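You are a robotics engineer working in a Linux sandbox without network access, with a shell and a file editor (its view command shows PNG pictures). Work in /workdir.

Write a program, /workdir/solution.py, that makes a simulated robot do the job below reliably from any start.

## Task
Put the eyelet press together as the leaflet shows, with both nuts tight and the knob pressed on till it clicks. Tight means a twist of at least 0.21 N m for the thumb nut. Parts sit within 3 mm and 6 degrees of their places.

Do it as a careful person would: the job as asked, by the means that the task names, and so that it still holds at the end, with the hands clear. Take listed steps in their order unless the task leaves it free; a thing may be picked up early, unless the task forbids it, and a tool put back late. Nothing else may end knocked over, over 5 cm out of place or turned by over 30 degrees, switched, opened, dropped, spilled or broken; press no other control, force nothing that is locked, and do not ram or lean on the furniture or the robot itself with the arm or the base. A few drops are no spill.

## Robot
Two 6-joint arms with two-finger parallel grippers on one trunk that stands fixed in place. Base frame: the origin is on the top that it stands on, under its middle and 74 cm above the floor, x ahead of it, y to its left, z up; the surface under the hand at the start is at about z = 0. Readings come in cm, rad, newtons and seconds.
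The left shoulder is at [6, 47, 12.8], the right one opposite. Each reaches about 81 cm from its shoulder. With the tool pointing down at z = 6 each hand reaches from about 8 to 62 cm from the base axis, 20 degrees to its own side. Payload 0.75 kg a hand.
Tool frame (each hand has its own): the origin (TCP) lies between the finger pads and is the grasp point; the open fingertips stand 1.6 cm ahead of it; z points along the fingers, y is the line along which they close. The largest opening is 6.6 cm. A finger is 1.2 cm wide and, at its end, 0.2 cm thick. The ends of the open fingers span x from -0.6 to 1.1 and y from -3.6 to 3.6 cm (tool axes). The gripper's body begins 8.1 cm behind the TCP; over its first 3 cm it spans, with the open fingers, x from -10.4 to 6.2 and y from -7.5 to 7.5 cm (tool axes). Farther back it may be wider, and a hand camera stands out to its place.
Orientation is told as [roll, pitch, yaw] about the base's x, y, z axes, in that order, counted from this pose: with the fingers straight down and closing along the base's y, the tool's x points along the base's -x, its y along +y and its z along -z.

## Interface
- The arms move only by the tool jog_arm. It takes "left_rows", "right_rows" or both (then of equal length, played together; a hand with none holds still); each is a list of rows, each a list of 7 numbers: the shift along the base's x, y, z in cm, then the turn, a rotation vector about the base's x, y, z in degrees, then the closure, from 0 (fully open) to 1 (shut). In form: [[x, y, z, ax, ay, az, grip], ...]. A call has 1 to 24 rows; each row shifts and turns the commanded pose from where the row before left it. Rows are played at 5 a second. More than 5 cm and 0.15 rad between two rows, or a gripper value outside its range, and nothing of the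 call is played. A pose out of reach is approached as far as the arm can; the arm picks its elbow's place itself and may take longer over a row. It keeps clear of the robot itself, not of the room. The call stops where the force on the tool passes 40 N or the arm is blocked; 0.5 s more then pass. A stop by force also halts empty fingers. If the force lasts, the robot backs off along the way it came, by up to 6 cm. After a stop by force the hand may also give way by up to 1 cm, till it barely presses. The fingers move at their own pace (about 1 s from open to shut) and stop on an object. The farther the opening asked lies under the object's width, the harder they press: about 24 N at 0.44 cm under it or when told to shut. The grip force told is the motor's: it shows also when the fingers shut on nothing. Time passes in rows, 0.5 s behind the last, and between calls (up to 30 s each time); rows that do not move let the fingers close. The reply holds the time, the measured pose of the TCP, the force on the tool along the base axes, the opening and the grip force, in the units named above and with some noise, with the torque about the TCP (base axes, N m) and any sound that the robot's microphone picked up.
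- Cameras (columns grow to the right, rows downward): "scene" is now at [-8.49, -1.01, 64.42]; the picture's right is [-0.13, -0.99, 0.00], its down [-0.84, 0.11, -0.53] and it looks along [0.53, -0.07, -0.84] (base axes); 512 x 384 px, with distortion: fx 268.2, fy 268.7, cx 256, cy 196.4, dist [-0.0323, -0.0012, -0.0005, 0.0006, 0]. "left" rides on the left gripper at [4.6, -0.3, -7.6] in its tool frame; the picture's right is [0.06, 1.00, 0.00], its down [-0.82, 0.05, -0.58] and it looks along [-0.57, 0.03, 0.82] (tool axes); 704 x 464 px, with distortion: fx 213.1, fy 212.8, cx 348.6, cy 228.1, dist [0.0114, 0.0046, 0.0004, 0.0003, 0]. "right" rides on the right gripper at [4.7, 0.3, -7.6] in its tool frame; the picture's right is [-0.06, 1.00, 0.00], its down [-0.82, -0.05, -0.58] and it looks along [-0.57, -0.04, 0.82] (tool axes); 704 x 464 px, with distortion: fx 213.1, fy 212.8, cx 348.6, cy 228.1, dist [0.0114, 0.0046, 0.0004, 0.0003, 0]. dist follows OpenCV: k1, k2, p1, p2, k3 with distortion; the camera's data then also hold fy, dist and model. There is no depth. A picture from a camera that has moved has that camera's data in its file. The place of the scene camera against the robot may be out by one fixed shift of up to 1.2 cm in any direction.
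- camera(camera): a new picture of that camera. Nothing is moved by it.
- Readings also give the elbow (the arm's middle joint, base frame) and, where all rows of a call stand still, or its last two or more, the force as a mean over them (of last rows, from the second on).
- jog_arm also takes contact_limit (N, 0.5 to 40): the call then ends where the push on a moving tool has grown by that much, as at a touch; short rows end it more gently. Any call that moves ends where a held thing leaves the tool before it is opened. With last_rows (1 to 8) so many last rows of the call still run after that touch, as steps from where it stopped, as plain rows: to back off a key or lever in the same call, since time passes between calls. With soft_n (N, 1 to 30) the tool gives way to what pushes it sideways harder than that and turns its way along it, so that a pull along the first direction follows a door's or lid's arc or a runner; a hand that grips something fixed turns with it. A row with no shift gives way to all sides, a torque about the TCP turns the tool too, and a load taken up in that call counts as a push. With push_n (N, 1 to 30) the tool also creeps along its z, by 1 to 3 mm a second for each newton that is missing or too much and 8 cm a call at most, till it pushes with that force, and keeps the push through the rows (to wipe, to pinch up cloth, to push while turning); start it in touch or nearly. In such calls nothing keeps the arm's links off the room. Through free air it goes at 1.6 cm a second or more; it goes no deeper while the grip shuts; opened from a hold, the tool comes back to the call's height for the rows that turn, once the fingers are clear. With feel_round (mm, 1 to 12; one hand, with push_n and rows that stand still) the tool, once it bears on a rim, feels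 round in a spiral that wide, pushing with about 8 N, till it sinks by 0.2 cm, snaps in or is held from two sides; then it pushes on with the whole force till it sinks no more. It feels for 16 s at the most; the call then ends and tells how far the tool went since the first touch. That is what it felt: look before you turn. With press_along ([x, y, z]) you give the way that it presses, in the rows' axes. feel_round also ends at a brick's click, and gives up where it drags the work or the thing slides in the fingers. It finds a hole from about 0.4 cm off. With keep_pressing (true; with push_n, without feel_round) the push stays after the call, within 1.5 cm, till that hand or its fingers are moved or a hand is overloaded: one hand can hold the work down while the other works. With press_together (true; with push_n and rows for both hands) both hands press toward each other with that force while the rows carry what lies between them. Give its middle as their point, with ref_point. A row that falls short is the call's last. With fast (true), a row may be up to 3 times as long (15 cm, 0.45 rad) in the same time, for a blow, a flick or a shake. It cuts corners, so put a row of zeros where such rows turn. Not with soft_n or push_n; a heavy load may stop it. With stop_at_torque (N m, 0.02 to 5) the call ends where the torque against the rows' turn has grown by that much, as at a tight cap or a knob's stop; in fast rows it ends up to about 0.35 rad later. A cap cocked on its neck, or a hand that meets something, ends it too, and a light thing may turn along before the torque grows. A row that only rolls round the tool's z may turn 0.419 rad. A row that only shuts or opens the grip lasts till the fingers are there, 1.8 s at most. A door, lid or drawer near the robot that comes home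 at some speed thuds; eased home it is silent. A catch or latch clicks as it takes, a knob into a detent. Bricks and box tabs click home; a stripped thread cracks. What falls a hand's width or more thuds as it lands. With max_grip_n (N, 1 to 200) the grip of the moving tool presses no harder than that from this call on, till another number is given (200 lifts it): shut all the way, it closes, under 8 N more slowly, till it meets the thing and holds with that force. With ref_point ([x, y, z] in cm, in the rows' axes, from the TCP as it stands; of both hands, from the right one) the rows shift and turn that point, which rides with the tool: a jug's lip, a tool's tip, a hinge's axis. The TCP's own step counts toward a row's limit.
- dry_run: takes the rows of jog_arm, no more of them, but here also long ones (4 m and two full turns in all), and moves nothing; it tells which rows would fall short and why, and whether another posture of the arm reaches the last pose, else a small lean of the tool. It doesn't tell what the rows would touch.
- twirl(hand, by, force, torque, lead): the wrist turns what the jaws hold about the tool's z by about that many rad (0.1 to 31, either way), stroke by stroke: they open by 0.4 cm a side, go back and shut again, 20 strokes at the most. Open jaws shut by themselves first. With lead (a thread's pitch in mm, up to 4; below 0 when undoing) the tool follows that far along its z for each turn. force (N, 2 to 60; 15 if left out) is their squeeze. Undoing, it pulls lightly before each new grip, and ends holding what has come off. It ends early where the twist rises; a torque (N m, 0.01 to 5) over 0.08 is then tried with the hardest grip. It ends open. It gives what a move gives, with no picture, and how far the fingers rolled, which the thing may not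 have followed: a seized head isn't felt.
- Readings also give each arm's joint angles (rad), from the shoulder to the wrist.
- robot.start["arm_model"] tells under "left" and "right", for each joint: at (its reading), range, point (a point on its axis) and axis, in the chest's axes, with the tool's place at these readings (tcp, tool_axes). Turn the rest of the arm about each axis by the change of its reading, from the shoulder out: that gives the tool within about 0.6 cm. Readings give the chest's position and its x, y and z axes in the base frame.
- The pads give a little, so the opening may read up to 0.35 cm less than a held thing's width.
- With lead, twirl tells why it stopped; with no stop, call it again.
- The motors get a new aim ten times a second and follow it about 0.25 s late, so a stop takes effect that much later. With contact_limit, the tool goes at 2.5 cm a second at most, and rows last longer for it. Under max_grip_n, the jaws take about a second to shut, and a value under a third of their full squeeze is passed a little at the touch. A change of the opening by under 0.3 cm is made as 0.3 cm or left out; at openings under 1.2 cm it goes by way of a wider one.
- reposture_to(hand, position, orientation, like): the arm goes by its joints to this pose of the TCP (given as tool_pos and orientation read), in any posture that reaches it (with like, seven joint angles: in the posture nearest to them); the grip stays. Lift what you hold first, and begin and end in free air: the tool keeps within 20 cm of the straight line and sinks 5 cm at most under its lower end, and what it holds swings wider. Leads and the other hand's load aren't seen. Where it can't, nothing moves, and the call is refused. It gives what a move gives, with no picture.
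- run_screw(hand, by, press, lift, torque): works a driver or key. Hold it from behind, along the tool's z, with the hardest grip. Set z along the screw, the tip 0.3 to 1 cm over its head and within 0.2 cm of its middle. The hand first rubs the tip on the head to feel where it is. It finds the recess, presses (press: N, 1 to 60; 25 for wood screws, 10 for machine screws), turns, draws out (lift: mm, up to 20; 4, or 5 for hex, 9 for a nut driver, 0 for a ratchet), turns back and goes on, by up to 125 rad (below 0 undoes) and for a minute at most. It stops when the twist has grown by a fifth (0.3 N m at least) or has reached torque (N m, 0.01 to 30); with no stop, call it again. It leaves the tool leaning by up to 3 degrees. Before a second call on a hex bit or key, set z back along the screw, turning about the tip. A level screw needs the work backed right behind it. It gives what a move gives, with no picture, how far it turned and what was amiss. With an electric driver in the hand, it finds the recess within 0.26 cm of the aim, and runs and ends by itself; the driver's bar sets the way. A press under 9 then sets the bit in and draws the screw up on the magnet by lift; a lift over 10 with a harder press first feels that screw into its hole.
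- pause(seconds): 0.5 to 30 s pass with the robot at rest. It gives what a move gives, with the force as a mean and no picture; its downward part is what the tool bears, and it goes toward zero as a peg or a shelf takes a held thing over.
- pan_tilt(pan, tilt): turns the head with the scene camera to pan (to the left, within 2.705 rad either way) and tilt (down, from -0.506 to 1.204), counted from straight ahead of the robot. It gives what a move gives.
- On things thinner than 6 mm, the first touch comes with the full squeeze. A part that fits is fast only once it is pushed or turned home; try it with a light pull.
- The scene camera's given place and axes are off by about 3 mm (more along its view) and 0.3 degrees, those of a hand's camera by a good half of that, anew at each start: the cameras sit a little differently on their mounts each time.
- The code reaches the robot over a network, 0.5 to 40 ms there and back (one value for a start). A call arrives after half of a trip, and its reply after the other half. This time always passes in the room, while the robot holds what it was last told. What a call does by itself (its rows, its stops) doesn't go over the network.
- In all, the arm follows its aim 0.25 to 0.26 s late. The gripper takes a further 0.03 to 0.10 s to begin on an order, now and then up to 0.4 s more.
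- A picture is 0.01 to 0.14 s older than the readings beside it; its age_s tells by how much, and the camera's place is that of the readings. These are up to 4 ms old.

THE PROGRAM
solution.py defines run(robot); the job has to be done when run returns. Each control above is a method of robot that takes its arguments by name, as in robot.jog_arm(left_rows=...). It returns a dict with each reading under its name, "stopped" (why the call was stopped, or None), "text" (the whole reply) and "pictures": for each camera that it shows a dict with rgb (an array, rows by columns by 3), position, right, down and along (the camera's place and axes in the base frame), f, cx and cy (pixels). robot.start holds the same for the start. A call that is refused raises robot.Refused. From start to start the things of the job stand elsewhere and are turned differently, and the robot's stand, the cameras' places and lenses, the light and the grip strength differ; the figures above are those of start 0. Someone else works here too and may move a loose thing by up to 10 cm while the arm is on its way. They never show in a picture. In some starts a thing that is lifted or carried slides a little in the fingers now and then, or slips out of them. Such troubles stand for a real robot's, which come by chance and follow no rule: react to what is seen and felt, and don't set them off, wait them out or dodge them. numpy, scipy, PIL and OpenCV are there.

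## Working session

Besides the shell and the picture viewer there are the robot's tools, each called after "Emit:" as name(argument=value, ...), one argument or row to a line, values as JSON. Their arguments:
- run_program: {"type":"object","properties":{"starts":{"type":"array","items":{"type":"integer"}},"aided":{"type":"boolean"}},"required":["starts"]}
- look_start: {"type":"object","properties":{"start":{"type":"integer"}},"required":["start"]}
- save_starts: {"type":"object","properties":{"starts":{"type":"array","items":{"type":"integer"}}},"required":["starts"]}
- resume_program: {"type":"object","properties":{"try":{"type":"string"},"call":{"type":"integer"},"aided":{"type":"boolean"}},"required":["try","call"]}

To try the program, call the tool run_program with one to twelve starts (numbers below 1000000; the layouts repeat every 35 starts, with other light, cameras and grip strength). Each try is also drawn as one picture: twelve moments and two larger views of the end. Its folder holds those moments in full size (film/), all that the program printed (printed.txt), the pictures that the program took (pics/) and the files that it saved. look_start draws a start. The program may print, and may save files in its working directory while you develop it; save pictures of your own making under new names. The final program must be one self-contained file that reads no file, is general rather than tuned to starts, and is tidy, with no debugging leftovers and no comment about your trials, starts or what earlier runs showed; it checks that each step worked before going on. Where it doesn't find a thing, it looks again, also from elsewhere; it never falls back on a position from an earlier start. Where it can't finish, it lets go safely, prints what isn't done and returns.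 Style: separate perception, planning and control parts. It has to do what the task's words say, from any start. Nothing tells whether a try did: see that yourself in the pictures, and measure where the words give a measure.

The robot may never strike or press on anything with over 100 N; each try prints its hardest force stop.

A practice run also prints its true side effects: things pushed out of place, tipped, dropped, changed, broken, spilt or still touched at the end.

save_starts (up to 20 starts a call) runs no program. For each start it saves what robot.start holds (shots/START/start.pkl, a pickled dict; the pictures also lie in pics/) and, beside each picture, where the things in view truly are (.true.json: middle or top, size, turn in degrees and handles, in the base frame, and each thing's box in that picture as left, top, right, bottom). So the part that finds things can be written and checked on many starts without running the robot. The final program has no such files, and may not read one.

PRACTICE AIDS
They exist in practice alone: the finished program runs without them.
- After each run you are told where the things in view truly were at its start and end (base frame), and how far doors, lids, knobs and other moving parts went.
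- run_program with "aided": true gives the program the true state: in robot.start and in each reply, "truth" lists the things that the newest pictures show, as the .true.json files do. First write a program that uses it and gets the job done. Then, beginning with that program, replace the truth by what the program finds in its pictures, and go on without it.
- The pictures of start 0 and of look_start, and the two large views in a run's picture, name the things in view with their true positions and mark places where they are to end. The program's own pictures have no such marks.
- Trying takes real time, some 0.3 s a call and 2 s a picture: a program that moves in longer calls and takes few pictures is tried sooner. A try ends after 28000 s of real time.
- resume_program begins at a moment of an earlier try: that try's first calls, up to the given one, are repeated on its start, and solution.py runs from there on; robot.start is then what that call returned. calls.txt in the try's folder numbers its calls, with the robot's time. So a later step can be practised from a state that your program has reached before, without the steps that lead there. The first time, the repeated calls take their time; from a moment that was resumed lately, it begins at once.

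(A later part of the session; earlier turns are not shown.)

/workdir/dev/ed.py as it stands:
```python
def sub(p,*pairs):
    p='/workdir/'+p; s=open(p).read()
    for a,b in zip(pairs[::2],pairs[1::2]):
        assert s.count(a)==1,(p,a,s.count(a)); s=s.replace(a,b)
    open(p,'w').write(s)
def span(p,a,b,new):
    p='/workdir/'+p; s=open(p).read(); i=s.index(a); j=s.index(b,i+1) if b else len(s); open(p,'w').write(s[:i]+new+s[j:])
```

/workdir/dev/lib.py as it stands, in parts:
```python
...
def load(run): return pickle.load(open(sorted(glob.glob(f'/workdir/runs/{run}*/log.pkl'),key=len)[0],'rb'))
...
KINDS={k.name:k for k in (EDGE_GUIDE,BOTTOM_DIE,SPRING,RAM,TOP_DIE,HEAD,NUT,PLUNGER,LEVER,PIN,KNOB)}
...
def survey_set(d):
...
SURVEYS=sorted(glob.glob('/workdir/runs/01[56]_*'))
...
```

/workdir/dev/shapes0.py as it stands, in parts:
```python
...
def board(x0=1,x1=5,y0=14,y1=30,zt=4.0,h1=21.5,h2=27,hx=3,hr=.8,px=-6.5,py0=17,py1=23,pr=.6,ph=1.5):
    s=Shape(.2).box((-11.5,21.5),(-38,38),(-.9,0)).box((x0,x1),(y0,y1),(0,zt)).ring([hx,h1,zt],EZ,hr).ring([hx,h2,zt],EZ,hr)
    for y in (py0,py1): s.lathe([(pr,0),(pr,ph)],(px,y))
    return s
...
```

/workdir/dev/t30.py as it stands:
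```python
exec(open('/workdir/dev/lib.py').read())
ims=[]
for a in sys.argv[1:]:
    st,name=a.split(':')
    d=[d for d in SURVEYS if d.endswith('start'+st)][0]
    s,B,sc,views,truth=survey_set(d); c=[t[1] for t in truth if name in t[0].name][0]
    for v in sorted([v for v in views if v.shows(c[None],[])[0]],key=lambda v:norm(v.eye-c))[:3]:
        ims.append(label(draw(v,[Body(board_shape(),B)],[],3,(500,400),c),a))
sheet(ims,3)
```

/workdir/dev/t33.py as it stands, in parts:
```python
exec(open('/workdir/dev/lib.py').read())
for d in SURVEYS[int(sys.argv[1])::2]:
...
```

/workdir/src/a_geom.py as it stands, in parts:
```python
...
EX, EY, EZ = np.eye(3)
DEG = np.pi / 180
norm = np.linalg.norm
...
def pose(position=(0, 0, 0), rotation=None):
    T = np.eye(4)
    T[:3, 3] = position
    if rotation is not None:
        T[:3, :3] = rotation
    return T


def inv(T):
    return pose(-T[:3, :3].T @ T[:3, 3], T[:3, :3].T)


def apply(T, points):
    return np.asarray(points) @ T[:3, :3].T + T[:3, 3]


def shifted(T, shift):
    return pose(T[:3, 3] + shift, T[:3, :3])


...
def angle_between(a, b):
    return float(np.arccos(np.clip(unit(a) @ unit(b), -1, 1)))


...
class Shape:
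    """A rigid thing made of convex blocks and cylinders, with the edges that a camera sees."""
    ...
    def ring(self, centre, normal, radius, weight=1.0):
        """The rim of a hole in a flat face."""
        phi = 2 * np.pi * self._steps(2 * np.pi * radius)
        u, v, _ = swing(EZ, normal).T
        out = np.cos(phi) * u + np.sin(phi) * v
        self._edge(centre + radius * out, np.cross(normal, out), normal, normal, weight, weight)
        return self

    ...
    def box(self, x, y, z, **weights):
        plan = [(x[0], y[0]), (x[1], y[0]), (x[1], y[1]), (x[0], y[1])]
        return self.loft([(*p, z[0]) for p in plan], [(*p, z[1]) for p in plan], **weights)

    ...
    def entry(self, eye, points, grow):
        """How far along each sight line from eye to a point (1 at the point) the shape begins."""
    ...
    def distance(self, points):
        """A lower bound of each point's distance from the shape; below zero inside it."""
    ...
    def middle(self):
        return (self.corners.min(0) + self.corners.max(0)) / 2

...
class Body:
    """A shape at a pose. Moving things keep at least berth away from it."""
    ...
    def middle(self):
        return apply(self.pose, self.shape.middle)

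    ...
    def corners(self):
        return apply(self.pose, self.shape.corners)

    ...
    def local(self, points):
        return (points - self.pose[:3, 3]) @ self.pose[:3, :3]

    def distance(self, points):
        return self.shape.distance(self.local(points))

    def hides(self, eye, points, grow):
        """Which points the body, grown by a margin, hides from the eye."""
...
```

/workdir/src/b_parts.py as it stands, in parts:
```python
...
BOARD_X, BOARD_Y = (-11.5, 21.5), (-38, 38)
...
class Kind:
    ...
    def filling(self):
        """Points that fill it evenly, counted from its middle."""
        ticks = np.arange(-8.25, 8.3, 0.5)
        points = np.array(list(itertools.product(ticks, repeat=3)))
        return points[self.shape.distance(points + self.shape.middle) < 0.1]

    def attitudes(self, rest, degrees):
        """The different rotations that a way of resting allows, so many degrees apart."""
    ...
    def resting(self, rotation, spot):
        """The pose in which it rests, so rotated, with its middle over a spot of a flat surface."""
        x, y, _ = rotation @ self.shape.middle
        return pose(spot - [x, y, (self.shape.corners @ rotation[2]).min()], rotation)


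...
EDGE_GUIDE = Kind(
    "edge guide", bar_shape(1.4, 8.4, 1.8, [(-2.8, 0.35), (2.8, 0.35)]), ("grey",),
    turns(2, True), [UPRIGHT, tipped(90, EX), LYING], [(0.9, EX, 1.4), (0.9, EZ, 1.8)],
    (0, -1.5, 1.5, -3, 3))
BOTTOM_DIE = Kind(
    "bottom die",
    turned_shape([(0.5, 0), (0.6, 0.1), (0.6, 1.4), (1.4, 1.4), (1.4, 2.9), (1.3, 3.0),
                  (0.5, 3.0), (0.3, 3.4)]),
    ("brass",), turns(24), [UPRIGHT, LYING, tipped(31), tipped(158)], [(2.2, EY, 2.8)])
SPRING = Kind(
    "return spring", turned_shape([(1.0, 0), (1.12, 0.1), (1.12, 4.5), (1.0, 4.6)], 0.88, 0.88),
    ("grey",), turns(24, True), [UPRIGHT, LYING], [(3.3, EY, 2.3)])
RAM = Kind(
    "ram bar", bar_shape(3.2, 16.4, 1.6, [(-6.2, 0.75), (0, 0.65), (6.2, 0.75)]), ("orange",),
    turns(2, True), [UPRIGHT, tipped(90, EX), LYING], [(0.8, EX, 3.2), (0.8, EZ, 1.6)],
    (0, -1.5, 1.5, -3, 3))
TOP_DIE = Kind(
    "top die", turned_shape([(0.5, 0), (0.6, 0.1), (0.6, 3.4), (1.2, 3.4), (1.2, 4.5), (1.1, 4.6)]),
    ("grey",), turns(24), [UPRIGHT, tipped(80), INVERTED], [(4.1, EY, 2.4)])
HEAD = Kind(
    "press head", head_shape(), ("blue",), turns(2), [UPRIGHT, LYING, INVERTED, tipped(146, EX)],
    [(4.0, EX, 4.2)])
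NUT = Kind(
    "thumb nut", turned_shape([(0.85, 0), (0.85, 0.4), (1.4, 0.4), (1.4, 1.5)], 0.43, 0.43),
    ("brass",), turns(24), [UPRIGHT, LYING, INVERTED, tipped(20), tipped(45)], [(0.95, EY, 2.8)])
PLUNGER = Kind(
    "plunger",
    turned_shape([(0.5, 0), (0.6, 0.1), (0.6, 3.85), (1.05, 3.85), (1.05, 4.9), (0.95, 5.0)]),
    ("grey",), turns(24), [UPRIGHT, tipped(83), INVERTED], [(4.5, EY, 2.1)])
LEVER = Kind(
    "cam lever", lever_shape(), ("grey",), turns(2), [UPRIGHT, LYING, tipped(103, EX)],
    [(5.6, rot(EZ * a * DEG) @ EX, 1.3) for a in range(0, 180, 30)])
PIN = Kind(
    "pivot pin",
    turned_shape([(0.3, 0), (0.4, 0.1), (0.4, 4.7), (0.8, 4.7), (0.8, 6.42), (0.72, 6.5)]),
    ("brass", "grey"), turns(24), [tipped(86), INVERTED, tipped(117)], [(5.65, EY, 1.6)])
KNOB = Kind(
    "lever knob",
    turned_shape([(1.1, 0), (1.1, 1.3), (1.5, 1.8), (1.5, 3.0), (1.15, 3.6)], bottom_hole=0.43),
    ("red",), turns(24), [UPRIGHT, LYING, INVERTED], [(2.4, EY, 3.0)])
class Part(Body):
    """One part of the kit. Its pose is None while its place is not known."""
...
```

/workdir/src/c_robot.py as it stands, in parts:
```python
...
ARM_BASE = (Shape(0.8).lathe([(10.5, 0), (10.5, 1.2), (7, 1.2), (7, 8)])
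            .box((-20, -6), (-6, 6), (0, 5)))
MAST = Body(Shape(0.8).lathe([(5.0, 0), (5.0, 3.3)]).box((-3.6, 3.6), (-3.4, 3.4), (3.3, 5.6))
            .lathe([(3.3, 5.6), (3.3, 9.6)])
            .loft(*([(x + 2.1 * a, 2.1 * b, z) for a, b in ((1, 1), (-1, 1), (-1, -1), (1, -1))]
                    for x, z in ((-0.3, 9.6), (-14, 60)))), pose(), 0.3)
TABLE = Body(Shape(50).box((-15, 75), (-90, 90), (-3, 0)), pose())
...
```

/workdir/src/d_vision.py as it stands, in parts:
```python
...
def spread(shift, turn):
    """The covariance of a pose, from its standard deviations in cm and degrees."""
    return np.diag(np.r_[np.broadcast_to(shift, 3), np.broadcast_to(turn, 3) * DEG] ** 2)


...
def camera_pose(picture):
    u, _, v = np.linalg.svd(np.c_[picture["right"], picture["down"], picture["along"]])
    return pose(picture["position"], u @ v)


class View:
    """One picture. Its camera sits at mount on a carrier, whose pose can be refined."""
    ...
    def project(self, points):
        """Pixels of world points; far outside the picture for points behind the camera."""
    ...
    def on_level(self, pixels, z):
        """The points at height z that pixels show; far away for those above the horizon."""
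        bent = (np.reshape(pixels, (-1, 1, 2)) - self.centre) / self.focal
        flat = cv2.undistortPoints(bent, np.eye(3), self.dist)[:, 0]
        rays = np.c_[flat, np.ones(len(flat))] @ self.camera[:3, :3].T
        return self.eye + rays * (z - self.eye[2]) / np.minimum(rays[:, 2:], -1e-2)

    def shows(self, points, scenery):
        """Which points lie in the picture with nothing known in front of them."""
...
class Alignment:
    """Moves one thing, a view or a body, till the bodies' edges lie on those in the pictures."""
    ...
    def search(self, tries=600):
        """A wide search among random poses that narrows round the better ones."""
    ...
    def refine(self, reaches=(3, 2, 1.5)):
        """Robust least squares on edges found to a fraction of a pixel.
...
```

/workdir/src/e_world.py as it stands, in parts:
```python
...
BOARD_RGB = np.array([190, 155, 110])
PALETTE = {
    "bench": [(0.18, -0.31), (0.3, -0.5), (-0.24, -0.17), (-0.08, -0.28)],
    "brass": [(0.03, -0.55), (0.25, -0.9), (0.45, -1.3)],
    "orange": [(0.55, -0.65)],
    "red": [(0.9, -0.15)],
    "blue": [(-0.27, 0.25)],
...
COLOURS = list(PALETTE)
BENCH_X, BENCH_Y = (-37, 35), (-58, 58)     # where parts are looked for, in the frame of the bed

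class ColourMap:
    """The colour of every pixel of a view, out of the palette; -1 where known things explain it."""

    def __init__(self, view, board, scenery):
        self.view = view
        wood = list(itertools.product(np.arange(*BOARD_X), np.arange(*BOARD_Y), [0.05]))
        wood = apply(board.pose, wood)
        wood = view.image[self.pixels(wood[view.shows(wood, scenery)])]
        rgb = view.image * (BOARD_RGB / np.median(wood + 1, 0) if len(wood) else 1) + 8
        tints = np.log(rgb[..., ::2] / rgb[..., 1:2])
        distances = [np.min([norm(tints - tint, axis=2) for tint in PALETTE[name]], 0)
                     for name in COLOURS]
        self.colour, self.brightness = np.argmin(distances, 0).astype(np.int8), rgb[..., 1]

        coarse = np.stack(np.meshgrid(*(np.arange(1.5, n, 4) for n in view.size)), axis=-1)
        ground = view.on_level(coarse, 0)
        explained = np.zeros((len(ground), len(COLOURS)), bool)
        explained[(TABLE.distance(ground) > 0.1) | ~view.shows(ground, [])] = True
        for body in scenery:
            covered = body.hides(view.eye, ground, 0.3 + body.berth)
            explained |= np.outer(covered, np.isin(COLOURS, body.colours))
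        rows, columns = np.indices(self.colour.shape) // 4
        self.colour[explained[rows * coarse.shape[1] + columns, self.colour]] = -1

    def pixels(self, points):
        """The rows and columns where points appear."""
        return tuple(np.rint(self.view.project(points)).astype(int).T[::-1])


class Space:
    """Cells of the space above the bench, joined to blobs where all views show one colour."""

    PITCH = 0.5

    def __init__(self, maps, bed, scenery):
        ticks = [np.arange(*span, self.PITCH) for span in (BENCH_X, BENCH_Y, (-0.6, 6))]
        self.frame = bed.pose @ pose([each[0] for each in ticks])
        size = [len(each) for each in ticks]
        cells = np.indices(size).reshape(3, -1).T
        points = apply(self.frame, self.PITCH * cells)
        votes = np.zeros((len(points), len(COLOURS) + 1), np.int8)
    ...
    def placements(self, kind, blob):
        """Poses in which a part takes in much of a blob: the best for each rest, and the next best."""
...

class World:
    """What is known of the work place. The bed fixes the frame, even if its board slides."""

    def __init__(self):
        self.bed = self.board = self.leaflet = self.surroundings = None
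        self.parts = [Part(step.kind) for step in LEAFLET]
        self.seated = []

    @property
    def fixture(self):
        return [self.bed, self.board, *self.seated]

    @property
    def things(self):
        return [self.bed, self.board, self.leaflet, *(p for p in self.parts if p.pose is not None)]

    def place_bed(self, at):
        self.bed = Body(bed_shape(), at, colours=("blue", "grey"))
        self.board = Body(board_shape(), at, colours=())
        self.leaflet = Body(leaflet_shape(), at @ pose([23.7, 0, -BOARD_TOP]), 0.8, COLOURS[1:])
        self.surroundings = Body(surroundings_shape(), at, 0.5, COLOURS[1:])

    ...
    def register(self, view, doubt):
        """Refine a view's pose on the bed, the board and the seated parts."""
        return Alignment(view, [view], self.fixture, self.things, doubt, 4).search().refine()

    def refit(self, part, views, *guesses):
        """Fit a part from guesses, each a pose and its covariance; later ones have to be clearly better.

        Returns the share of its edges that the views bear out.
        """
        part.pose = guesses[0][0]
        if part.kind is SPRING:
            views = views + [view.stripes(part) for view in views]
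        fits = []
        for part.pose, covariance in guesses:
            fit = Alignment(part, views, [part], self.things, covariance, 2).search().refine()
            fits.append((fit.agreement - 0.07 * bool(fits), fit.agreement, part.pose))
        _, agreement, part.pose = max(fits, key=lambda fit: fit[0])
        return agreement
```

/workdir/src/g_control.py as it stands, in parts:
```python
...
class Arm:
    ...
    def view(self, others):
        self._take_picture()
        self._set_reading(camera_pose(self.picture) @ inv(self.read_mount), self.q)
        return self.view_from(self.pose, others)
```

```bash
cd /workdir && cat > dev/t34.py <<'E'
exec(open('/workdir/dev/lib.py').read())
def setup(d):
    s,B,sc,views,truth=survey_set(d); w=World(); w.place_bed(B)
    v=View(sc,camera_pose(sc),pose(),[]); f=w.register(v,spread(.7,.3)); views.append(v)
    fl=Alignment(w.leaflet,views[-1:],[w.leaflet],[],spread((1,4,.05),(.1,.1,2))).search().refine()
    scn=w.things+[w.surroundings,MAST]+[Body(ARM_BASE,pose([6,y,0])) for y in (47,-47)]
    maps=[ColourMap(v,w.board,scn) for v in views]; S=Space(maps,w.bed,scn)
    return s,w,scn,maps,S,truth
def feats(p,maps,scn):
    own=[COLOURS.index(c) for c in p.colours]; I=R=A=O=0; br=[]; st=[]
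    for m in maps:
        v=m.view; px=v.project(p.corners); d=norm(v.eye-p.middle); pad=v.focal[0]*.7/d
        lo,hi=np.clip(px.min(0)-pad,0,v.size-1),np.clip(px.max(0)+pad,0,v.size-1)
        g=np.stack(np.meshgrid(*(np.arange(int(a),int(b)+1) for a,b in zip(lo,hi))),-1).reshape(-1,2); far=v.on_level(g,-1)
        t=[p.shape.entry(p.local(v.eye),p.local(far),gr) for gr in (0,.1,.45)]
        pt=v.eye+(far-v.eye)*np.minimum(np.where(t[0]<1,t[0],t[2]),1)[:,None]; vis=v.shows(pt,scn)
        col=m.colour[g[:,1],g[:,0]]; mine=np.isin(col,own); ins=(t[0]<1)&vis&(col>=0); ring=(t[1]>=1)&(t[2]<1)&vis&(col>=0)
        I+=(mine&ins).sum(); A+=ins.sum(); O+=(mine&ring).sum(); R+=ring.sum(); br+=list(m.brightness[g[:,1],g[:,0]][mine&ins])
    return dict(fill=I/(A+1),spill=O/(R+1),br=np.percentile(br or [0],[25,50,75]),area=A)
if __name__=='__main__':
  for d in SURVEYS[int(sys.argv[1])::2]:
    s,w,scn,maps,S,truth=setup(d); t1=time.time(); R=[]; slab=Body(Shape(5).box(BOARD_X,BOARD_Y,(-9,0)),w.bed.pose)
    for bi,(col,blob) in enumerate(S.blobs):
        for k in KINDS.values():
            if col != k.colours[0]: continue
            cells=np.vstack([b for c,b in S.blobs if c in k.colours and (b is blob or (c!=col and norm(b.mean(0)-blob.mean(0))<10))])
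            for share,at in S.placements(k,cells):
                p=Part(k,at)
                if share>.12:
                    near=sorted([m for m in maps if m.view.shows(p.middle[None]+EZ,scn)[0]],key=lambda m:norm(m.view.eye-p.middle))[:4]
                    ag=w.refit(p,[m.view for m in near],(at,spread((.35,.35,.25),(4,4,8))))
                    pen=min(slab.distance(p.skeleton).min(),p.corners[:,2].min()); sup=min(b.distance(p.skeleton).min() for b in scn+[TABLE])
                    if ag>.35: R.append(dict(blob=bi,n=len(blob),col=col,kind=k.name,share=share,at=at,pose=p.pose,ag=ag,pen=pen,sup=sup,**feats(p,near,scn)))
    pickle.dump((R,[(k.name,*r) for k,*r in truth]),open(f'/tmp/inv{s}.pkl','wb')); print(s,'%.0f s'%(time.time()-t1),len(R),end='; ',flush=True)
E
python3 dev/t34.py 0 & python3 dev/t34.py 1; wait
cat > dev/t35.py <<'E'
exec(open('/workdir/dev/lib.py').read())
rows={}
for f in sorted(glob.glob('/tmp/inv*.pkl')):
    R,truth=pickle.load(open(f,'rb')); s=f[8:-4]
    for r in R: r['mid']=apply(r['pose'],KINDS[r['kind']].shape.middle)
    for k,c,ti,y in truth:
        ok=[r for r in R if r['kind']==k and norm(r['mid']-c)<.6]; b=max(ok,key=lambda r:r['ag']) if ok else None
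        rows.setdefault(k,[]).append('%s:%.0f/f%.0f/s%.0f/b%.0f/p%.1f'%(s,b['ag']*100,b['fill']*100,b['spill']*100,b['br'][1],b['pen']) if b else s+':---')
for k,v in rows.items(): print(k,' '.join(v))
E
echo; python3 dev/t35.py
```

```text
1 35 s 170; 9 35 s 160; 12 26 s 159; 13 29 s 143; 18 22 s 142; 2 24 s 171; 24 22 s 153; 26 20 s 148; 31 33 s 175; 33 26 s 137; 4 27 s 158; 34 32 s 163; 7 26 s 181; 
bottom die 1:84/f72/s0/b120/p2.7 12:76/f84/s0/b120/p2.7 13:77/f82/s0/b128/p2.6 18:81/f87/s0/b122/p2.7 2:84/f87/s0/b124/p2.6 24:82/f89/s0/b125/p2.6 26:80/f88/s0/b115/p2.6 31:77/f86/s0/b127/p2.7 33:77/f85/s0/b122/p2.6 34:78/f87/s0/b122/p2.6 4:83/f91/s0/b114/p2.7 7:83/f90/s0/b119/p2.6 9:80/f86/s0/b117/p2.6
edge guide 1:88/f66/s0/b185/p0.0 12:79/f79/s1/b223/p0.0 13:70/f93/s9/b195/p-0.1 18:77/f91/s2/b191/p-0.0 2:86/f86/s0/b216/p-0.0 24:91/f85/s0/b234/p0.0 26:92/f87/s1/b212/p0.0 31:85/f95/s3/b232/p0.1 33:84/f79/s0/b239/p-0.0 34:82/f100/s5/b251/p-0.1 4:88/f74/s1/b262/p0.0 7:94/f76/s1/b241/p0.0 9:83/f90/s0/b202/p-0.0
return spring 1:67/f94/s0/b120/p-0.1 1:56/f63/s3/b104/p-0.2 12:52/f83/s0/b136/p-0.0 12:53/f78/s1/b136/p-0.1 13:--- 13:43/f85/s3/b127/p-0.0 18:63/f78/s0/b137/p0.1 18:59/f91/s0/b116/p0.1 2:70/f82/s0/b126/p-0.2 2:64/f86/s0/b126/p-0.1 24:60/f72/s3/b98/p-0.2 24:68/f86/s2/b129/p0.0 26:65/f83/s1/b131/p-0.0 26:66/f76/s4/b139/p0.1 31:52/f83/s0/b145/p-0.0 31:49/f84/s0/b133/p-0.1 33:58/f87/s3/b133/p-0.1 33:59/f91/s0/b124/p0.1 34:59/f78/s0/b131/p-0.1 34:61/f85/s4/b124/p-0.1 4:64/f73/s0/b136/p-0.0 4:63/f88/s0/b127/p-0.0 7:69/f87/s0/b113/p-0.1 7:64/f89/s0/b125/p-0.0 9:64/f73/s0/b137/p-0.1 9:68/f93/s0/b120/p-0.0
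ram bar 1:93/f54/s0/b132/p0.0 12:87/f95/s0/b125/p-0.0 13:80/f72/s0/b129/p-0.0 18:91/f91/s0/b123/p0.0 2:94/f65/s0/b129/p-0.0 24:91/f93/s0/b132/p-0.0 26:92/f72/s0/b137/p-0.1 31:87/f89/s0/b130/p-0.1 33:89/f93/s0/b133/p-0.0 34:94/f94/s0/b124/p-0.0 4:96/f83/s0/b142/p-0.0 7:94/f91/s0/b129/p-0.0 9:93/f92/s0/b133/p-0.0
top die 1:80/f54/s1/b76/p0.0 12:78/f47/s0/b71/p0.0 13:61/f54/s0/b73/p-0.0 18:81/f60/s0/b77/p0.0 2:79/f33/s0/b72/p0.1 24:83/f52/s0/b99/p0.6 26:79/f56/s0/b69/p0.1 31:75/f56/s0/b82/p0.1 33:--- 34:79/f66/s0/b94/p0.0 4:79/f45/s0/b64/p0.0 7:86/f62/s0/b88/p0.0 9:77/f55/s0/b69/p0.1
press head 1:83/f90/s0/b95/p0.0 12:75/f92/s0/b90/p0.0 13:63/f93/s3/b103/p-0.2 18:68/f92/s1/b93/p-0.2 2:71/f90/s0/b91/p-0.0 24:81/f92/s0/b102/p-0.0 26:78/f93/s0/b97/p0.0 31:70/f93/s0/b97/p-0.1 33:73/f91/s1/b89/p-0.0 34:75/f84/s3/b95/p0.0 4:80/f90/s0/b76/p-0.0 7:84/f88/s0/b93/p0.0 9:82/f94/s0/b97/p0.0
plunger 1:73/f34/s3/b142/p0.0 12:68/f65/s0/b188/p0.0 13:60/f50/s0/b177/p0.2 18:69/f54/s0/b148/p0.1 2:69/f59/s0/b164/p0.0 24:69/f63/s0/b187/p0.0 26:77/f59/s0/b165/p0.0 31:64/f62/s0/b191/p0.1 33:61/f62/s0/b200/p0.0 34:72/f55/s0/b160/p0.1 4:66/f84/s0/b131/p-0.1 7:71/f45/s0/b158/p0.0 9:78/f47/s0/b187/p0.0
cam lever 1:85/f35/s1/b68/p0.0 12:76/f39/s1/b68/p0.1 13:55/f37/s7/b68/p-0.0 18:76/f40/s0/b64/p0.1 2:76/f43/s0/b75/p0.1 24:85/f46/s0/b68/p0.1 26:77/f45/s0/b76/p0.1 31:--- 33:81/f42/s0/b68/p0.0 34:75/f35/s0/b64/p0.0 4:79/f40/s1/b58/p0.1 7:83/f46/s0/b73/p0.0 9:84/f40/s0/b72/p0.1
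pivot pin 1:83/f84/s3/b172/p0.0 12:74/f74/s0/b176/p0.1 13:75/f84/s2/b182/p0.1 18:72/f72/s4/b182/p0.1 2:--- 24:85/f85/s2/b178/p0.0 26:79/f88/s2/b180/p0.0 31:73/f81/s3/b172/p0.1 33:84/f83/s1/b180/p0.1 34:74/f82/s3/b181/p0.1 4:80/f78/s1/b178/p0.1 7:79/f83/s2/b178/p0.2 9:80/f86/s1/b176/p0.0
thumb nut 1:86/f93/s0/b115/p-0.0 1:91/f91/s0/b154/p-0.0 12:90/f89/s0/b146/p-0.0 12:87/f93/s1/b110/p0.0 13:81/f85/s0/b169/p-0.0 13:75/f52/s2/b107/p0.1 18:87/f93/s1/b165/p0.0 18:81/f92/s2/b84/p0.0 2:87/f87/s0/b139/p0.0 2:89/f90/s1/b162/p-0.1 24:87/f51/s0/b116/p0.0 24:91/f91/s0/b170/p-0.0 26:91/f80/s3/b117/p0.0 26:87/f71/s0/b191/p-0.0 31:51/f87/s9/b81/p-0.0 31:84/f91/s0/b156/p-0.0 33:85/f95/s2/b112/p-0.0 33:77/f93/s2/b84/p0.0 34:83/f90/s1/b129/p0.0 34:81/f54/s0/b122/p-0.0 4:87/f67/s1/b146/p0.1 4:91/f90/s1/b173/p0.0 7:87/f59/s1/b112/p-0.0 7:79/f96/s3/b91/p-0.1 9:88/f95/s1/b108/p-0.1 9:90/f49/s0/b76/p-0.0
lever knob 1:87/f92/s0/b46/p-0.1 12:82/f89/s0/b68/p-0.0 13:66/f86/s3/b64/p-0.1 18:81/f92/s0/b64/p-0.1 2:76/f87/s0/b60/p0.1 24:84/f86/s0/b57/p-0.2 26:83/f91/s0/b59/p-0.0 31:81/f88/s0/b66/p-0.2 33:81/f90/s0/b66/p-0.1 34:79/f90/s0/b61/p-0.1 4:83/f90/s0/b56/p-0.1 7:86/f89/s0/b62/p-0.1 9:82/f97/s0/b67/p-0.2
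```

```bash
cd /workdir && cat > dev/t35.py <<'E'
exec(open('/workdir/dev/lib.py').read())
sh=lambda k:{'bottom die':'bd','top die':'td'}.get(k,k.split()[-1][:3])
F=lambda b:'%s%.0f/f%.0f/s%.0f/b%.0f'%(sh(b['kind']),b['ag']*100,b['fill']*100,b['spill']*100,b['br'][1])
for f in sorted(glob.glob('/tmp/inv*.pkl')):
    R,truth=pickle.load(open(f,'rb')); s=f[8:-4]
    for r in R:
        r['mid']=apply(r['pose'],KINDS[r['kind']].shape.middle); r['ok']=any(k==r['kind'] and norm(r['mid']-c)<.6 for k,c,*_ in truth)
        r['sc']=r['ag']-1.0*r['spill']-(r['pen']<-.3)-(r['sup']>.35); r['on']=min(truth,key=lambda t:norm(t[1]-r['mid']))
    bad={}
    for r in sorted(R,key=lambda r:-r['sc']):
        if not r['ok'] and r['sc']>.45: bad.setdefault((r['kind'],id(r['on'])),r)
    print(s,' '.join(F(r)+'@'+(sh(r['on'][0]) if norm(r['on'][1]-r['mid'])<4 else '?') for r in bad.values()))
    for k,c,*_ in truth:
        if not any(r['ok'] and norm(r['mid']-c)<.6 for r in R): print('   MISS',k,c,[(F(r),r['n'],r['mid']-c) for r in R if r['kind']==k and norm(r['mid']-c)<5][:4])
E
python3 dev/t35.py; python3 dev/t30.py 31:lever 2:pin 33:top
```

```text
1 nut79/f78/s0/b119@bd plu61/f57/s3/b76@td bd57/f71/s0/b120@bd nut54/f55/s1/b177@pin bd53/f87/s2/b119@nut bd51/f40/s1/b177@pin gui48/f38/s1/b107@spr td50/f35/s3/b163@pin td70/f94/s24/b118@spr plu72/f97/s27/b118@spr plu47/f36/s2/b163@pin
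12 nut75/f92/s0/b120@bd bd59/f80/s1/b110@nut bd54/f85/s0/b120@bd nut51/f45/s0/b178@pin td58/f66/s11/b134@spr bd47/f43/s0/b177@pin td63/f80/s16/b134@spr
13 nut76/f90/s0/b128@bd bd57/f78/s0/b128@bd nut54/f57/s0/b189@pin td51/f44/s0/b175@plu pin66/f58/s19/b186@pin td49/f29/s3/b170@pin
   MISS return spring [26.82 18.98  3.2 ] [('spr39/f70/s39/b125', 426, array([0.61, 2.94, 0.68])), ('spr38/f67/s48/b131', 426, array([0.41, 2.2 , 1.13])), ('spr43/f85/s3/b127', 426, array([1.  , 4.43, 0.03]))]
18 nut79/f94/s0/b122@bd bd64/f87/s0/b122@bd gui55/f45/s0/b61@? td70/f79/s20/b133@spr bd51/f86/s1/b164@nut nut49/f60/s1/b182@pin td49/f46/s0/b147@plu td49/f33/s0/b175@pin plu47/f34/s0/b147@plu plu70/f84/s24/b133@spr
2 nut77/f93/s0/b124@bd bd60/f86/s0/b124@bd nut56/f57/s0/b183@pin plu51/f27/s0/b160@plu bd51/f82/s0/b162@nut plu72/f88/s23/b123@spr bd49/f77/s1/b140@nut pin50/f0/s3/b0@? bd47/f45/s0/b182@pin plu50/f34/s4/b159@pin td69/f91/s23/b127@spr
   MISS pivot pin [ 32.71 -24.     3.1 ] [('pin50/f42/s8/b187', 55, array([-2.04,  2.27, -0.55])), ('pin43/f44/s9/b187', 55, array([-2.07,  2.04, -0.66])), ('pin44/f65/s9/b187', 55, array([-2.4 , -0.06,  1.28]))]
24 nut77/f94/s0/b126@bd plu64/f70/s2/b73@td bd59/f87/s0/b126@bd nut56/f57/s0/b184@pin gui55/f52/s4/b102@spr td76/f87/s26/b125@spr bd50/f47/s0/b184@pin plu51/f35/s2/b163@pin td51/f30/s3/b165@pin td48/f57/s0/b187@plu plu66/f84/s20/b105@spr lev48/f39/s3/b126@spr
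26 nut75/f95/s0/b115@bd bd59/f85/s0/b115@bd bd57/f73/s1/b116@nut nut55/f53/s0/b190@pin td75/f77/s20/b137@spr td53/f50/s0/b166@plu td54/f35/s3/b156@pin plu75/f81/s25/b134@spr bd46/f44/s0/b189@pin
31 nut75/f93/s0/b127@bd bd63/f83/s0/b127@bd td55/f56/s0/b186@plu bd53/f84/s1/b70@nut td63/f89/s14/b147@spr gui55/f9/s7/b110@? nut47/f50/s0/b174@pin plu67/f97/s21/b156@spr
   MISS cam lever [33.8  -9.03  5.5 ] []
33 nut75/f93/s0/b122@bd bd55/f83/s0/b122@bd bd54/f84/s1/b110@nut td50/f54/s0/b196@plu td49/f53/s0/b114@td nut48/f52/s0/b179@pin td48/f32/s2/b174@pin
   MISS top die [32.07 23.27  3.8 ] [('td35/f46/s0/b119', 20, array([-1.66,  0.17,  1.82])), ('td44/f52/s3/b118', 20, array([-0.04, -1.71,  1.34])), ('td49/f53/s0/b114', 20, array([-0.06, -0.03,  3.4 ]))]
34 nut74/f93/s0/b122@bd bd54/f86/s1/b122@bd nut51/f57/s0/b187@pin td49/f46/s0/b160@plu
4 nut75/f96/s0/b114@bd bd59/f86/s0/b114@bd td57/f78/s0/b132@plu td71/f75/s16/b134@spr nut51/f46/s1/b173@pin
7 nut77/f96/s0/b119@bd bd61/f85/s0/b119@bd bd59/f73/s0/b89@nut plu77/f97/s21/b122@spr nut55/f60/s0/b183@pin td76/f94/s23/b128@spr td51/f41/s0/b157@plu plu48/f37/s1/b159@pin bd47/f47/s0/b180@pin
9 nut76/f93/s0/b117@bd td61/f42/s0/b187@plu bd60/f85/s0/b117@bd td66/f80/s8/b138@spr kno61/f73/s4/b67@kno plu58/f57/s3/b69@td nut53/f57/s0/b182@pin bd52/f42/s0/b184@pin td51/f41/s2/b162@pin plu69/f98/s20/b117@spr td65/f92/s17/b117@spr
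```

View /workdir/view/a.png

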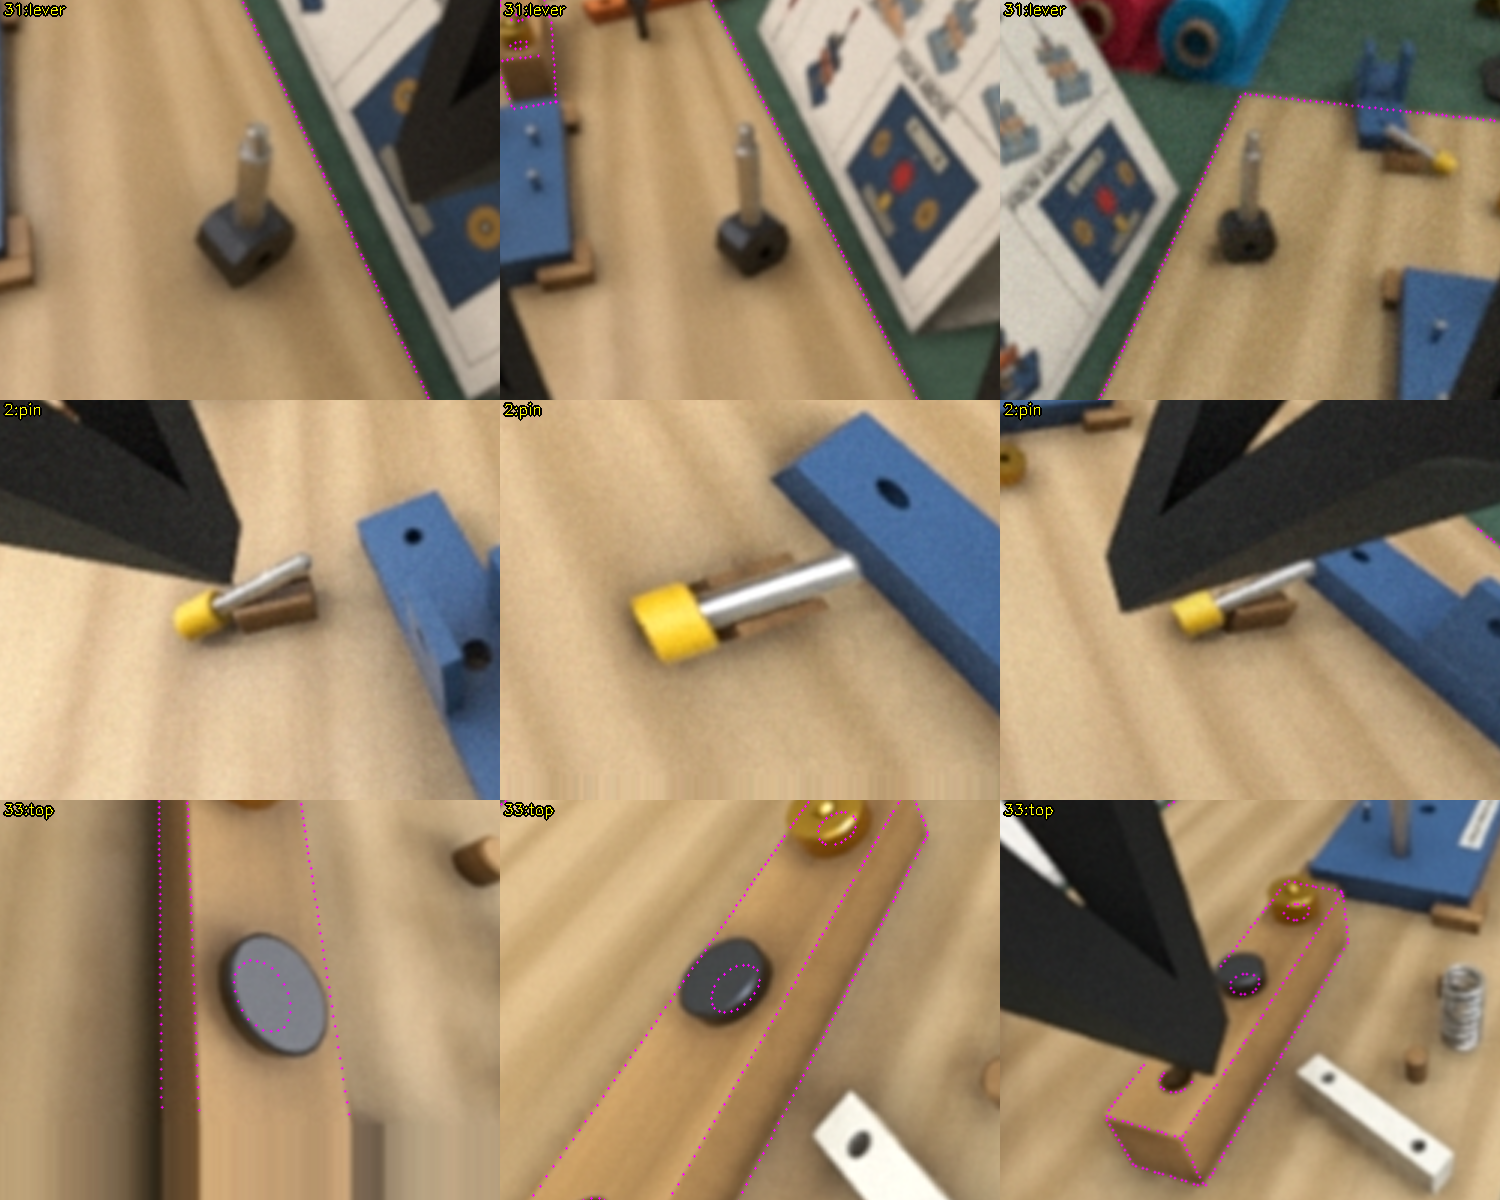

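```bash
cd /workdir && python3 - <<'E'
exec(open('dev/ed.py').read())
span('src/e_world.py','class ColourMap:','class World:','''class ColourMap:
    """A view at half size: each pixel's colour in the palette, and whether known things explain it."""

    def __init__(self, view, board, scenery):
        self.view = view
        image = view.image[::2, ::2]
        wood = list(itertools.product(np.arange(*BOARD_X), np.arange(*BOARD_Y), [0.05]))
        wood = apply(board.pose, wood)
        wood = image[self.pixels(wood[view.shows(wood, scenery)])]
        rgb = image * (BOARD_RGB / np.median(wood + 1, 0) if len(wood) else 1) + 8
        tints = np.log(rgb[..., ::2] / rgb[..., 1:2])
        self.colour = np.argmin([np.min([norm(tints - tint, axis=2) for tint in PALETTE[name]], 0)
                                 for name in COLOURS], 0)
        self.ground = view.on_level(2.0 * np.dstack(np.indices(self.colour.shape)[::-1]), 0)
        known = (TABLE.distance(self.ground) > 0.1) | ~view.shows(self.ground, [])
        self.explained = known.reshape(self.colour.shape)
        for body in scenery:
            self.explain(body)

    def pixels(self, points):
        """The rows and columns where points appear."""
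        return tuple(np.rint(self.view.project(points) / 2).astype(int).T[::-1])

    def _covered(self, body, grow):
        return body.hides(self.view.eye, self.ground, grow).reshape(self.colour.shape)

    def _coloured_like(self, body):
        return np.isin(COLOURS, body.colours)[self.colour]

    def explain(self, body):
        if body.colours:
            self.explained |= self._covered(body, 0.3 + body.berth) & self._coloured_like(body)

    def spill(self, body):
        """The share of the pixels just outside a body that have its colour."""
        rim = self._covered(body, 0.45) & ~self._covered(body, 0.1)
        return (rim & self._coloured_like(body) & ~self.explained).sum() / (rim.sum() + 1)


class Space:
    """The cells of the space above the bench in which the views agree on an unexplained colour."""

    PITCH = 0.5

    def __init__(self, maps, bed, scenery):
        ticks = [np.arange(*span, self.PITCH) for span in (BENCH_X, BENCH_Y, (-0.6, 18))]
        self.frame = bed.pose @ pose([each[0] for each in ticks])
        self.size = [len(each) for each in ticks]
        x, y, z = np.meshgrid(*ticks, indexing="ij", sparse=True)
        cells = np.argwhere((z < 7) | (abs(x) < 7) & (abs(y) < 11))
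        points = apply(self.frame, self.PITCH * cells)
        votes, news = np.zeros((2, len(points), len(COLOURS)), np.int8)
        for each in maps:
            seen = np.flatnonzero(votes[:, 0] <= len(maps) / 3)
            seen = seen[each.view.shows(points[seen], scenery)]
            pixels = each.pixels(points[seen])
            votes[seen, each.colour[pixels]] += 1
            news[seen, each.colour[pixels]] += ~each.explained[pixels]
        agreed = (votes >= 0.6 * votes.sum(1, keepdims=True)) & (news >= 2)
        filled = agreed[:, 1:].any(1)
        self.cells, self.colours = cells[filled], np.array(COLOURS)[agreed[filled].argmax(1)]
        for body in scenery:
            self.remove(body, 0.25)

    def points(self, cells):
        return apply(self.frame, self.PITCH * cells)

    def remove(self, body, margin):
        kept = body.distance(self.points(self.cells)) > margin
        self.cells, self.colours = self.cells[kept], self.colours[kept]

    def blobs(self, colours):
        """Groups of cells of some colours that hang together and have the first one among them."""
        chosen = np.isin(self.colours, colours)
        cells, first = self.cells[chosen], self.colours[chosen] == colours[0]
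        plan = np.zeros(self.size[:2], np.uint8)
        plan[cells[:, 0], cells[:, 1]] = 1
        plan = cv2.dilate(plan, None, iterations=len(colours) - 1)
        labels = cv2.connectedComponents(plan)[1][cells[:, 0], cells[:, 1]]
        return [cells[labels == label] for label in np.flatnonzero(np.bincount(labels[first]) >= 4)]

    def _best_place(self, kind, at, blob):
        """The pose shifted level to where the part takes in most of a blob, and how much that is."""
        strides = np.array([1024 * 128, 128, 1])
        middle = np.array([512, 512, 64])
        own = np.rint(apply(inv(self.frame) @ at, kind.filling) / self.PITCH).astype(int)
        shifts = ((blob + middle) @ strides)[:, None] - own @ strides
        shifts, counts = np.unique(np.r_[shifts[shifts % 128 == 64], middle @ strides], return_counts=True)
        best = shifts[counts >= 0.9 * counts.max(), None] // strides % (2 * middle) - middle
        shift = best[norm(best - best.mean(0), axis=1).argmin()]
        return counts.max(), shifted(at, self.frame[:3, :3] @ (self.PITCH * shift))

    def placements(self, kind, blob):
        """Rough poses of a part in a blob: on the bench, or as high as the blob's top."""
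        points = self.points(blob)
        x, y, _ = points.mean(0)
        for rest in kind.rests:
            raised = points[:, 2].max() - np.ptp(kind.shape.corners @ rest[2])
            for level in [0.55] + [raised] * (raised > 1.2):
                places = [self._best_place(kind, kind.resting(R, np.array([x, y, level])), blob)
                          for R in kind.attitudes(rest, 15)]
                places.sort(key=lambda place: -place[0])
                yield from (at for count, at in places[:6] if count > 0.08 * len(kind.filling))


class Inventory:
    """Tells which part lies where, from views all over the bench."""

    SURE, LIKELY = 0.62, 0.42
    ORDER = [HEAD, RAM, KNOB, EDGE_GUIDE, LEVER, BOTTOM_DIE, PIN, NUT, TOP_DIE, SPRING, PLUNGER]

    def __init__(self, world, views, fixed):
        """The parts are matched in an order that puts each before those it could be taken for."""
        self.world, self.fixed = world, fixed
        loose = sorted(world.loose, key=lambda part: self.ORDER.index(part.kind))
        self.earlier = [(part.kind, part.pose) for part in loose if part.pose is not None]
        for part in loose:
            part.pose = None
        self.maps = [ColourMap(view, world.board, fixed) for view in views]
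        self.space = Space(self.maps, world.bed, fixed)
        self.scores = {}
        for needed in (self.SURE, self.LIKELY):
            for part in loose:
                if part.pose is None:
                    self._find(part, needed)

    def _fit(self, part, at, doubt):
        middle = apply(at, part.shape.middle)
        maps = [each for each in self.maps if each.view.shows(middle[None] + 2 * EZ, [])[0]]
        maps = sorted(maps, key=lambda each: norm(each.view.eye - middle))[:4]
        score = self.world.refit(part, [each.view for each in maps], (at, doubt))
        if score > self.LIKELY:
            score -= np.mean([each.spill(part) for each in maps])
        return score, part.pose

    def _find(self, part, needed):
        kind = part.kind
        guesses = [at for other, at in self.earlier if other is kind]
        guesses += [at for blob in self.space.blobs(kind.colours) for at in self.space.placements(kind, blob)]
        fits = [self._fit(part, at, spread((0.4, 0.4, 0.3), (3, 3, 10))) for at in guesses]
        fits.sort(key=lambda fit: -fit[0])
        fits += [self._fit(part, at, spread(0.15, 5)) for _, at in fits[:4]]
        score, at = max(fits, key=lambda fit: fit[0], default=(0, None))
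        self.scores[part], part.pose = score, at if score > needed else None
        if score > needed:
            self.space.remove(part, 0.6)
            for each in self.maps:
                each.explain(part)

    def doubtful_spots(self):
        """Where a closer look would help: at parts that fit badly, and at blobs like missing ones."""
        spots = []
        for part, score in self.scores.items():
            if part.pose is None:
                blobs = sorted(self.space.blobs(part.colours), key=len)[-3:]
                spots += [self.space.points(blob).mean(0) for blob in blobs]
            elif score < self.SURE:
                spots.append(part.middle)
        return spots


''')
sub('src/e_world.py','colours=("blue", "grey"))','colours=("blue",))',
'''    @property
    def things(self):''','''    @property
    def loose(self):
        return [part for part in self.parts if part not in self.seated]

    @property
    def things(self):''',
'''        return agreement''','''        return agreement * (1.2 if part.kind is SPRING else 1)''')
sub('src/b_parts.py','''        """Points that fill it evenly, counted from its middle."""''','''        """Points that fill it evenly."""''',
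'''        points = np.array(list(itertools.product(ticks, repeat=3)))
        return points[self.shape.distance(points + self.shape.middle) < 0.1]''','''        points = self.shape.middle + list(itertools.product(ticks, repeat=3))
        return points[self.shape.distance(points) < 0.1]''')
E
cat > dev/t34.py <<'E'
exec(open('/workdir/dev/lib.py').read())
sh=lambda k:{'bottom die':'bd','top die':'td'}.get(k,k.split()[-1][:3])
for d in (SURVEYS[int(sys.argv[1])::2] if len(sys.argv)==2 else [d for d in SURVEYS if d.split('start')[1] in sys.argv[2:]]):
    s,B,sc,views,truth=survey_set(d); w=World(); w.place_bed(B); t=time.time()
    v=View(sc,camera_pose(sc),pose(),[]); f=w.register(v,spread(.7,.3)); views.append(v)
    fl=Alignment(w.leaflet,views[-1:],[w.leaflet],[],spread((1,4,.05),(.1,.1,2))).search().refine()
    scn=w.things+[w.surroundings,MAST]+[Body(ARM_BASE,pose([6,y,0])) for y in (47,-47)]
    I=Inventory(w,views,scn); out=[]
    for p in w.parts:
        if p.pose is None: out.append('%s:NONE%.0f'%(sh(p.kind.name),100*I.scores[p])); continue
        k,c,ti,y=min((x for x in truth if x[0] is p.kind),key=lambda x:norm(x[1]-p.middle)); e=norm(c-p.middle); a=angle_between(p.pose[:3,2],EZ)/DEG; da=min(abs(a-ti),abs(180-a-ti) if p.kind in (SPRING,RAM,EDGE_GUIDE) else 999)
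        out.append('%s:%.0f'%(sh(p.kind.name),100*I.scores[p])+('(E%.1f)'%e if e>.25 else '')+('(T%.0f)'%da if da>4 else ''))
    print(s,'%.0fs'%(time.time()-t),' '.join(out),flush=True)
E
python3 dev/t34.py 0 & python3 dev/t34.py 1; wait
```

```text
Traceback (most recent call last):
  File "/workdir/dev/t34.py", line 8, in <module>
    I=Inventory(w,views,scn); out=[]
  File "/workdir/src/e_world.py", line 145, in __init__
    self._find(part, needed)
    ~~~~~~~~~~^^^^^^^^^^^^^^
  File "/workdir/src/e_world.py", line 159, in _find
    guesses += [at for blob in self.space.blobs(kind.colours) for at in self.space.placements(kind, blob)]
                                                                        ~~~~~~~~~~~~~~~~~~~~~^^^^^^^^^^^^
  File "/workdir/src/e_world.py", line 119, in placements
    for level in [0.55] + [raised] * (raised > 1.2):
                          ~~~~~~~~~^~~~~~~~~~~~~~~~
TypeError: can't multiply sequence by non-int of type 'numpy.bool'
Traceback (most recent call last):
  File "/workdir/dev/t34.py", line 8, in <module>
    I=Inventory(w,views,scn); out=[]
  File "/workdir/src/e_world.py", line 145, in __init__
    self._find(part, needed)
    ~~~~~~~~~~^^^^^^^^^^^^^^
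  File "/workdir/src/e_world.py", line 159, in _find
    guesses += [at for blob in self.space.blobs(kind.colours) for at in self.space.placements(kind, blob)]
                                                                        ~~~~~~~~~~~~~~~~~~~~~^^^^^^^^^^^^
  File "/workdir/src/e_world.py", line 119, in placements
    for level in [0.55] + [raised] * (raised > 1.2):
                          ~~~~~~~~~^~~~~~~~~~~~~~~~
TypeError: can't multiply sequence by non-int of type 'numpy.bool'
```

```bash
cd /workdir && python3 - <<'E'
exec(open('dev/ed.py').read())
sub('src/e_world.py','for level in [0.55] + [raised] * (raised > 1.2):','for level in (0.55, raised) if raised > 1.2 else (0.55,):')
E
python3 dev/t34.py 0 & python3 dev/t34.py 1; wait
```

```text
9 146s gui:83 bd:80 spr:79 spr:78 bar:94 td:77 hea:82 nut:90 nut:87 plu:79(E29.2) lev:81 pin:76 kno:83
1 166s gui:82 bd:84 spr:81 spr:81 bar:93 td:82 hea:83 nut:92 nut:80 plu:83(E37.1)(T5) lev:84 pin:69 kno:87
12 133s gui:77 bd:76 spr:63 spr:63 bar:88 td:79 hea:75 nut:90 nut:86 plu:69 lev:77 pin:76 kno:82
13 171s gui:66(T5) bd:77 spr:58(E39.4) spr:52 bar:83 td:68 hea:59 nut:81 nut:75 plu:64(E9.0) lev:59 pin:63(E0.3) kno:64
18 129s gui:75 bd:81 spr:76 spr:73 bar:91 td:82 hea:69 nut:85 nut:84 plu:75 lev:75 pin:73 kno:83(E0.3)
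2 123s gui:86 bd:82 spr:83 spr:77 bar:95 td:79 hea:80 nut:88 nut:87 plu:81(E19.5)(T7) lev:76 pin:69(E0.3) kno:77(E0.3)
24 133s gui:92 bd:82 spr:80 spr:86 bar:93 td:84 hea:82 nut:92 nut:92 plu:81(E18.6)(T4) lev:87 pin:52(E0.5) kno:85
Still running in the background as job /tmp/bash_jobs.1000/bf7697d860c7 (pid 5850).
```

```bash
cd /workdir && kill -- -$(cat /tmp/bash_jobs.1000/bf7697d860c7/pid); sleep 1; export OMP_NUM_THREADS=1 OPENBLAS_NUM_THREADS=1; python3 -m cProfile -s cumtime dev/t34.py 0 9 | head -40 | cut -c1-150
```

```text
9 110s gui:83 bd:80 spr:79 spr:78 bar:94 td:77 hea:82 nut:90 nut:87 plu:79(E29.2) lev:81 pin:76 kno:83
         19791249 function calls (19762926 primitive calls) in 111.309 seconds

   Ordered by: cumulative time

   ncalls  tottime  percall  cumtime  percall filename:lineno(function)
    399/1    0.009    0.000  111.312  111.312 {built-in method builtins.exec}
        1    0.001    0.001  111.312  111.312 t34.py:1(<module>)
        1    0.003    0.003  110.381  110.381 e_world.py:132(__init__)
       13    0.010    0.001   91.178    7.014 e_world.py:156(_find)
     1010    0.079    0.000   81.064    0.080 e_world.py:147(_fit)
     1010    0.057    0.000   58.367    0.058 e_world.py:227(refit)
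   248364   12.797    0.000   46.580    0.000 a_geom.py:250(hides)
     1012    0.958    0.001   37.429    0.037 d_vision.py:186(search)
    20678    2.435    0.000   30.766    0.001 d_vision.py:100(shows)
     5060    6.903    0.001   26.169    0.005 d_vision.py:201(merit)
     3510    0.035    0.000   20.602    0.006 e_world.py:44(_covered)
  1787792   19.139    0.000   19.139    0.000 {method 'reduce' of 'numpy.ufunc' objects}
     1641    0.102    0.000   18.969    0.012 e_world.py:54(spill)
 1051/564    0.020    0.000   17.733    0.031 functools.py:1009(__get__)
      498    5.704    0.011   17.533    0.035 d_vision.py:50(edge_distance)
    53516   12.440    0.000   16.652    0.000 a_geom.py:181(entry)
     2024    0.016    0.000   16.482    0.008 d_vision.py:182(_trace)
    10546    0.030    0.000   16.452    0.002 d_vision.py:183(<genexpr>)
     8522    0.552    0.000   16.421    0.002 d_vision.py:131(__init__)
        1    0.264    0.264   15.885   15.885 e_world.py:65(__init__)
   336256    2.581    0.000    9.370    0.000 _linalg.py:2623(norm)
     1115    0.028    0.000    9.112    0.008 e_world.py:113(placements)
   478722    0.270    0.000    8.236    0.000 {method 'sum' of 'numpy.ndarray' objects}
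     1012    0.006    0.000    8.205    0.008 d_vision.py:175(__init__)
   478722    0.162    0.000    7.966    0.000 _methods.py:49(_sum)
     8386    6.341    0.001    7.603    0.001 e_world.py:102(_best_place)
     1012    0.537    0.001    6.084    0.006 d_vision.py:221(refine)
     3984    6.078    0.002    6.078    0.002 {distanceTransform}
    24976    0.494    0.000    4.603    0.000 d_vision.py:152(in_picture)
    63208    2.478    0.000    4.414    0.000 d_vision.py:77(project)
      486    0.461    0.001    4.044    0.008 d_vision.py:65(stripes)
       12    0.106    0.009    3.314    0.276 e_world.py:24(__init__)
   450104    0.260    0.000    3.312    0.000 {method 'clip' of 'numpy.ndarray' objects}
   450148    2.947    0.000    3.052    0.000 _methods.py:98(_clip)
```

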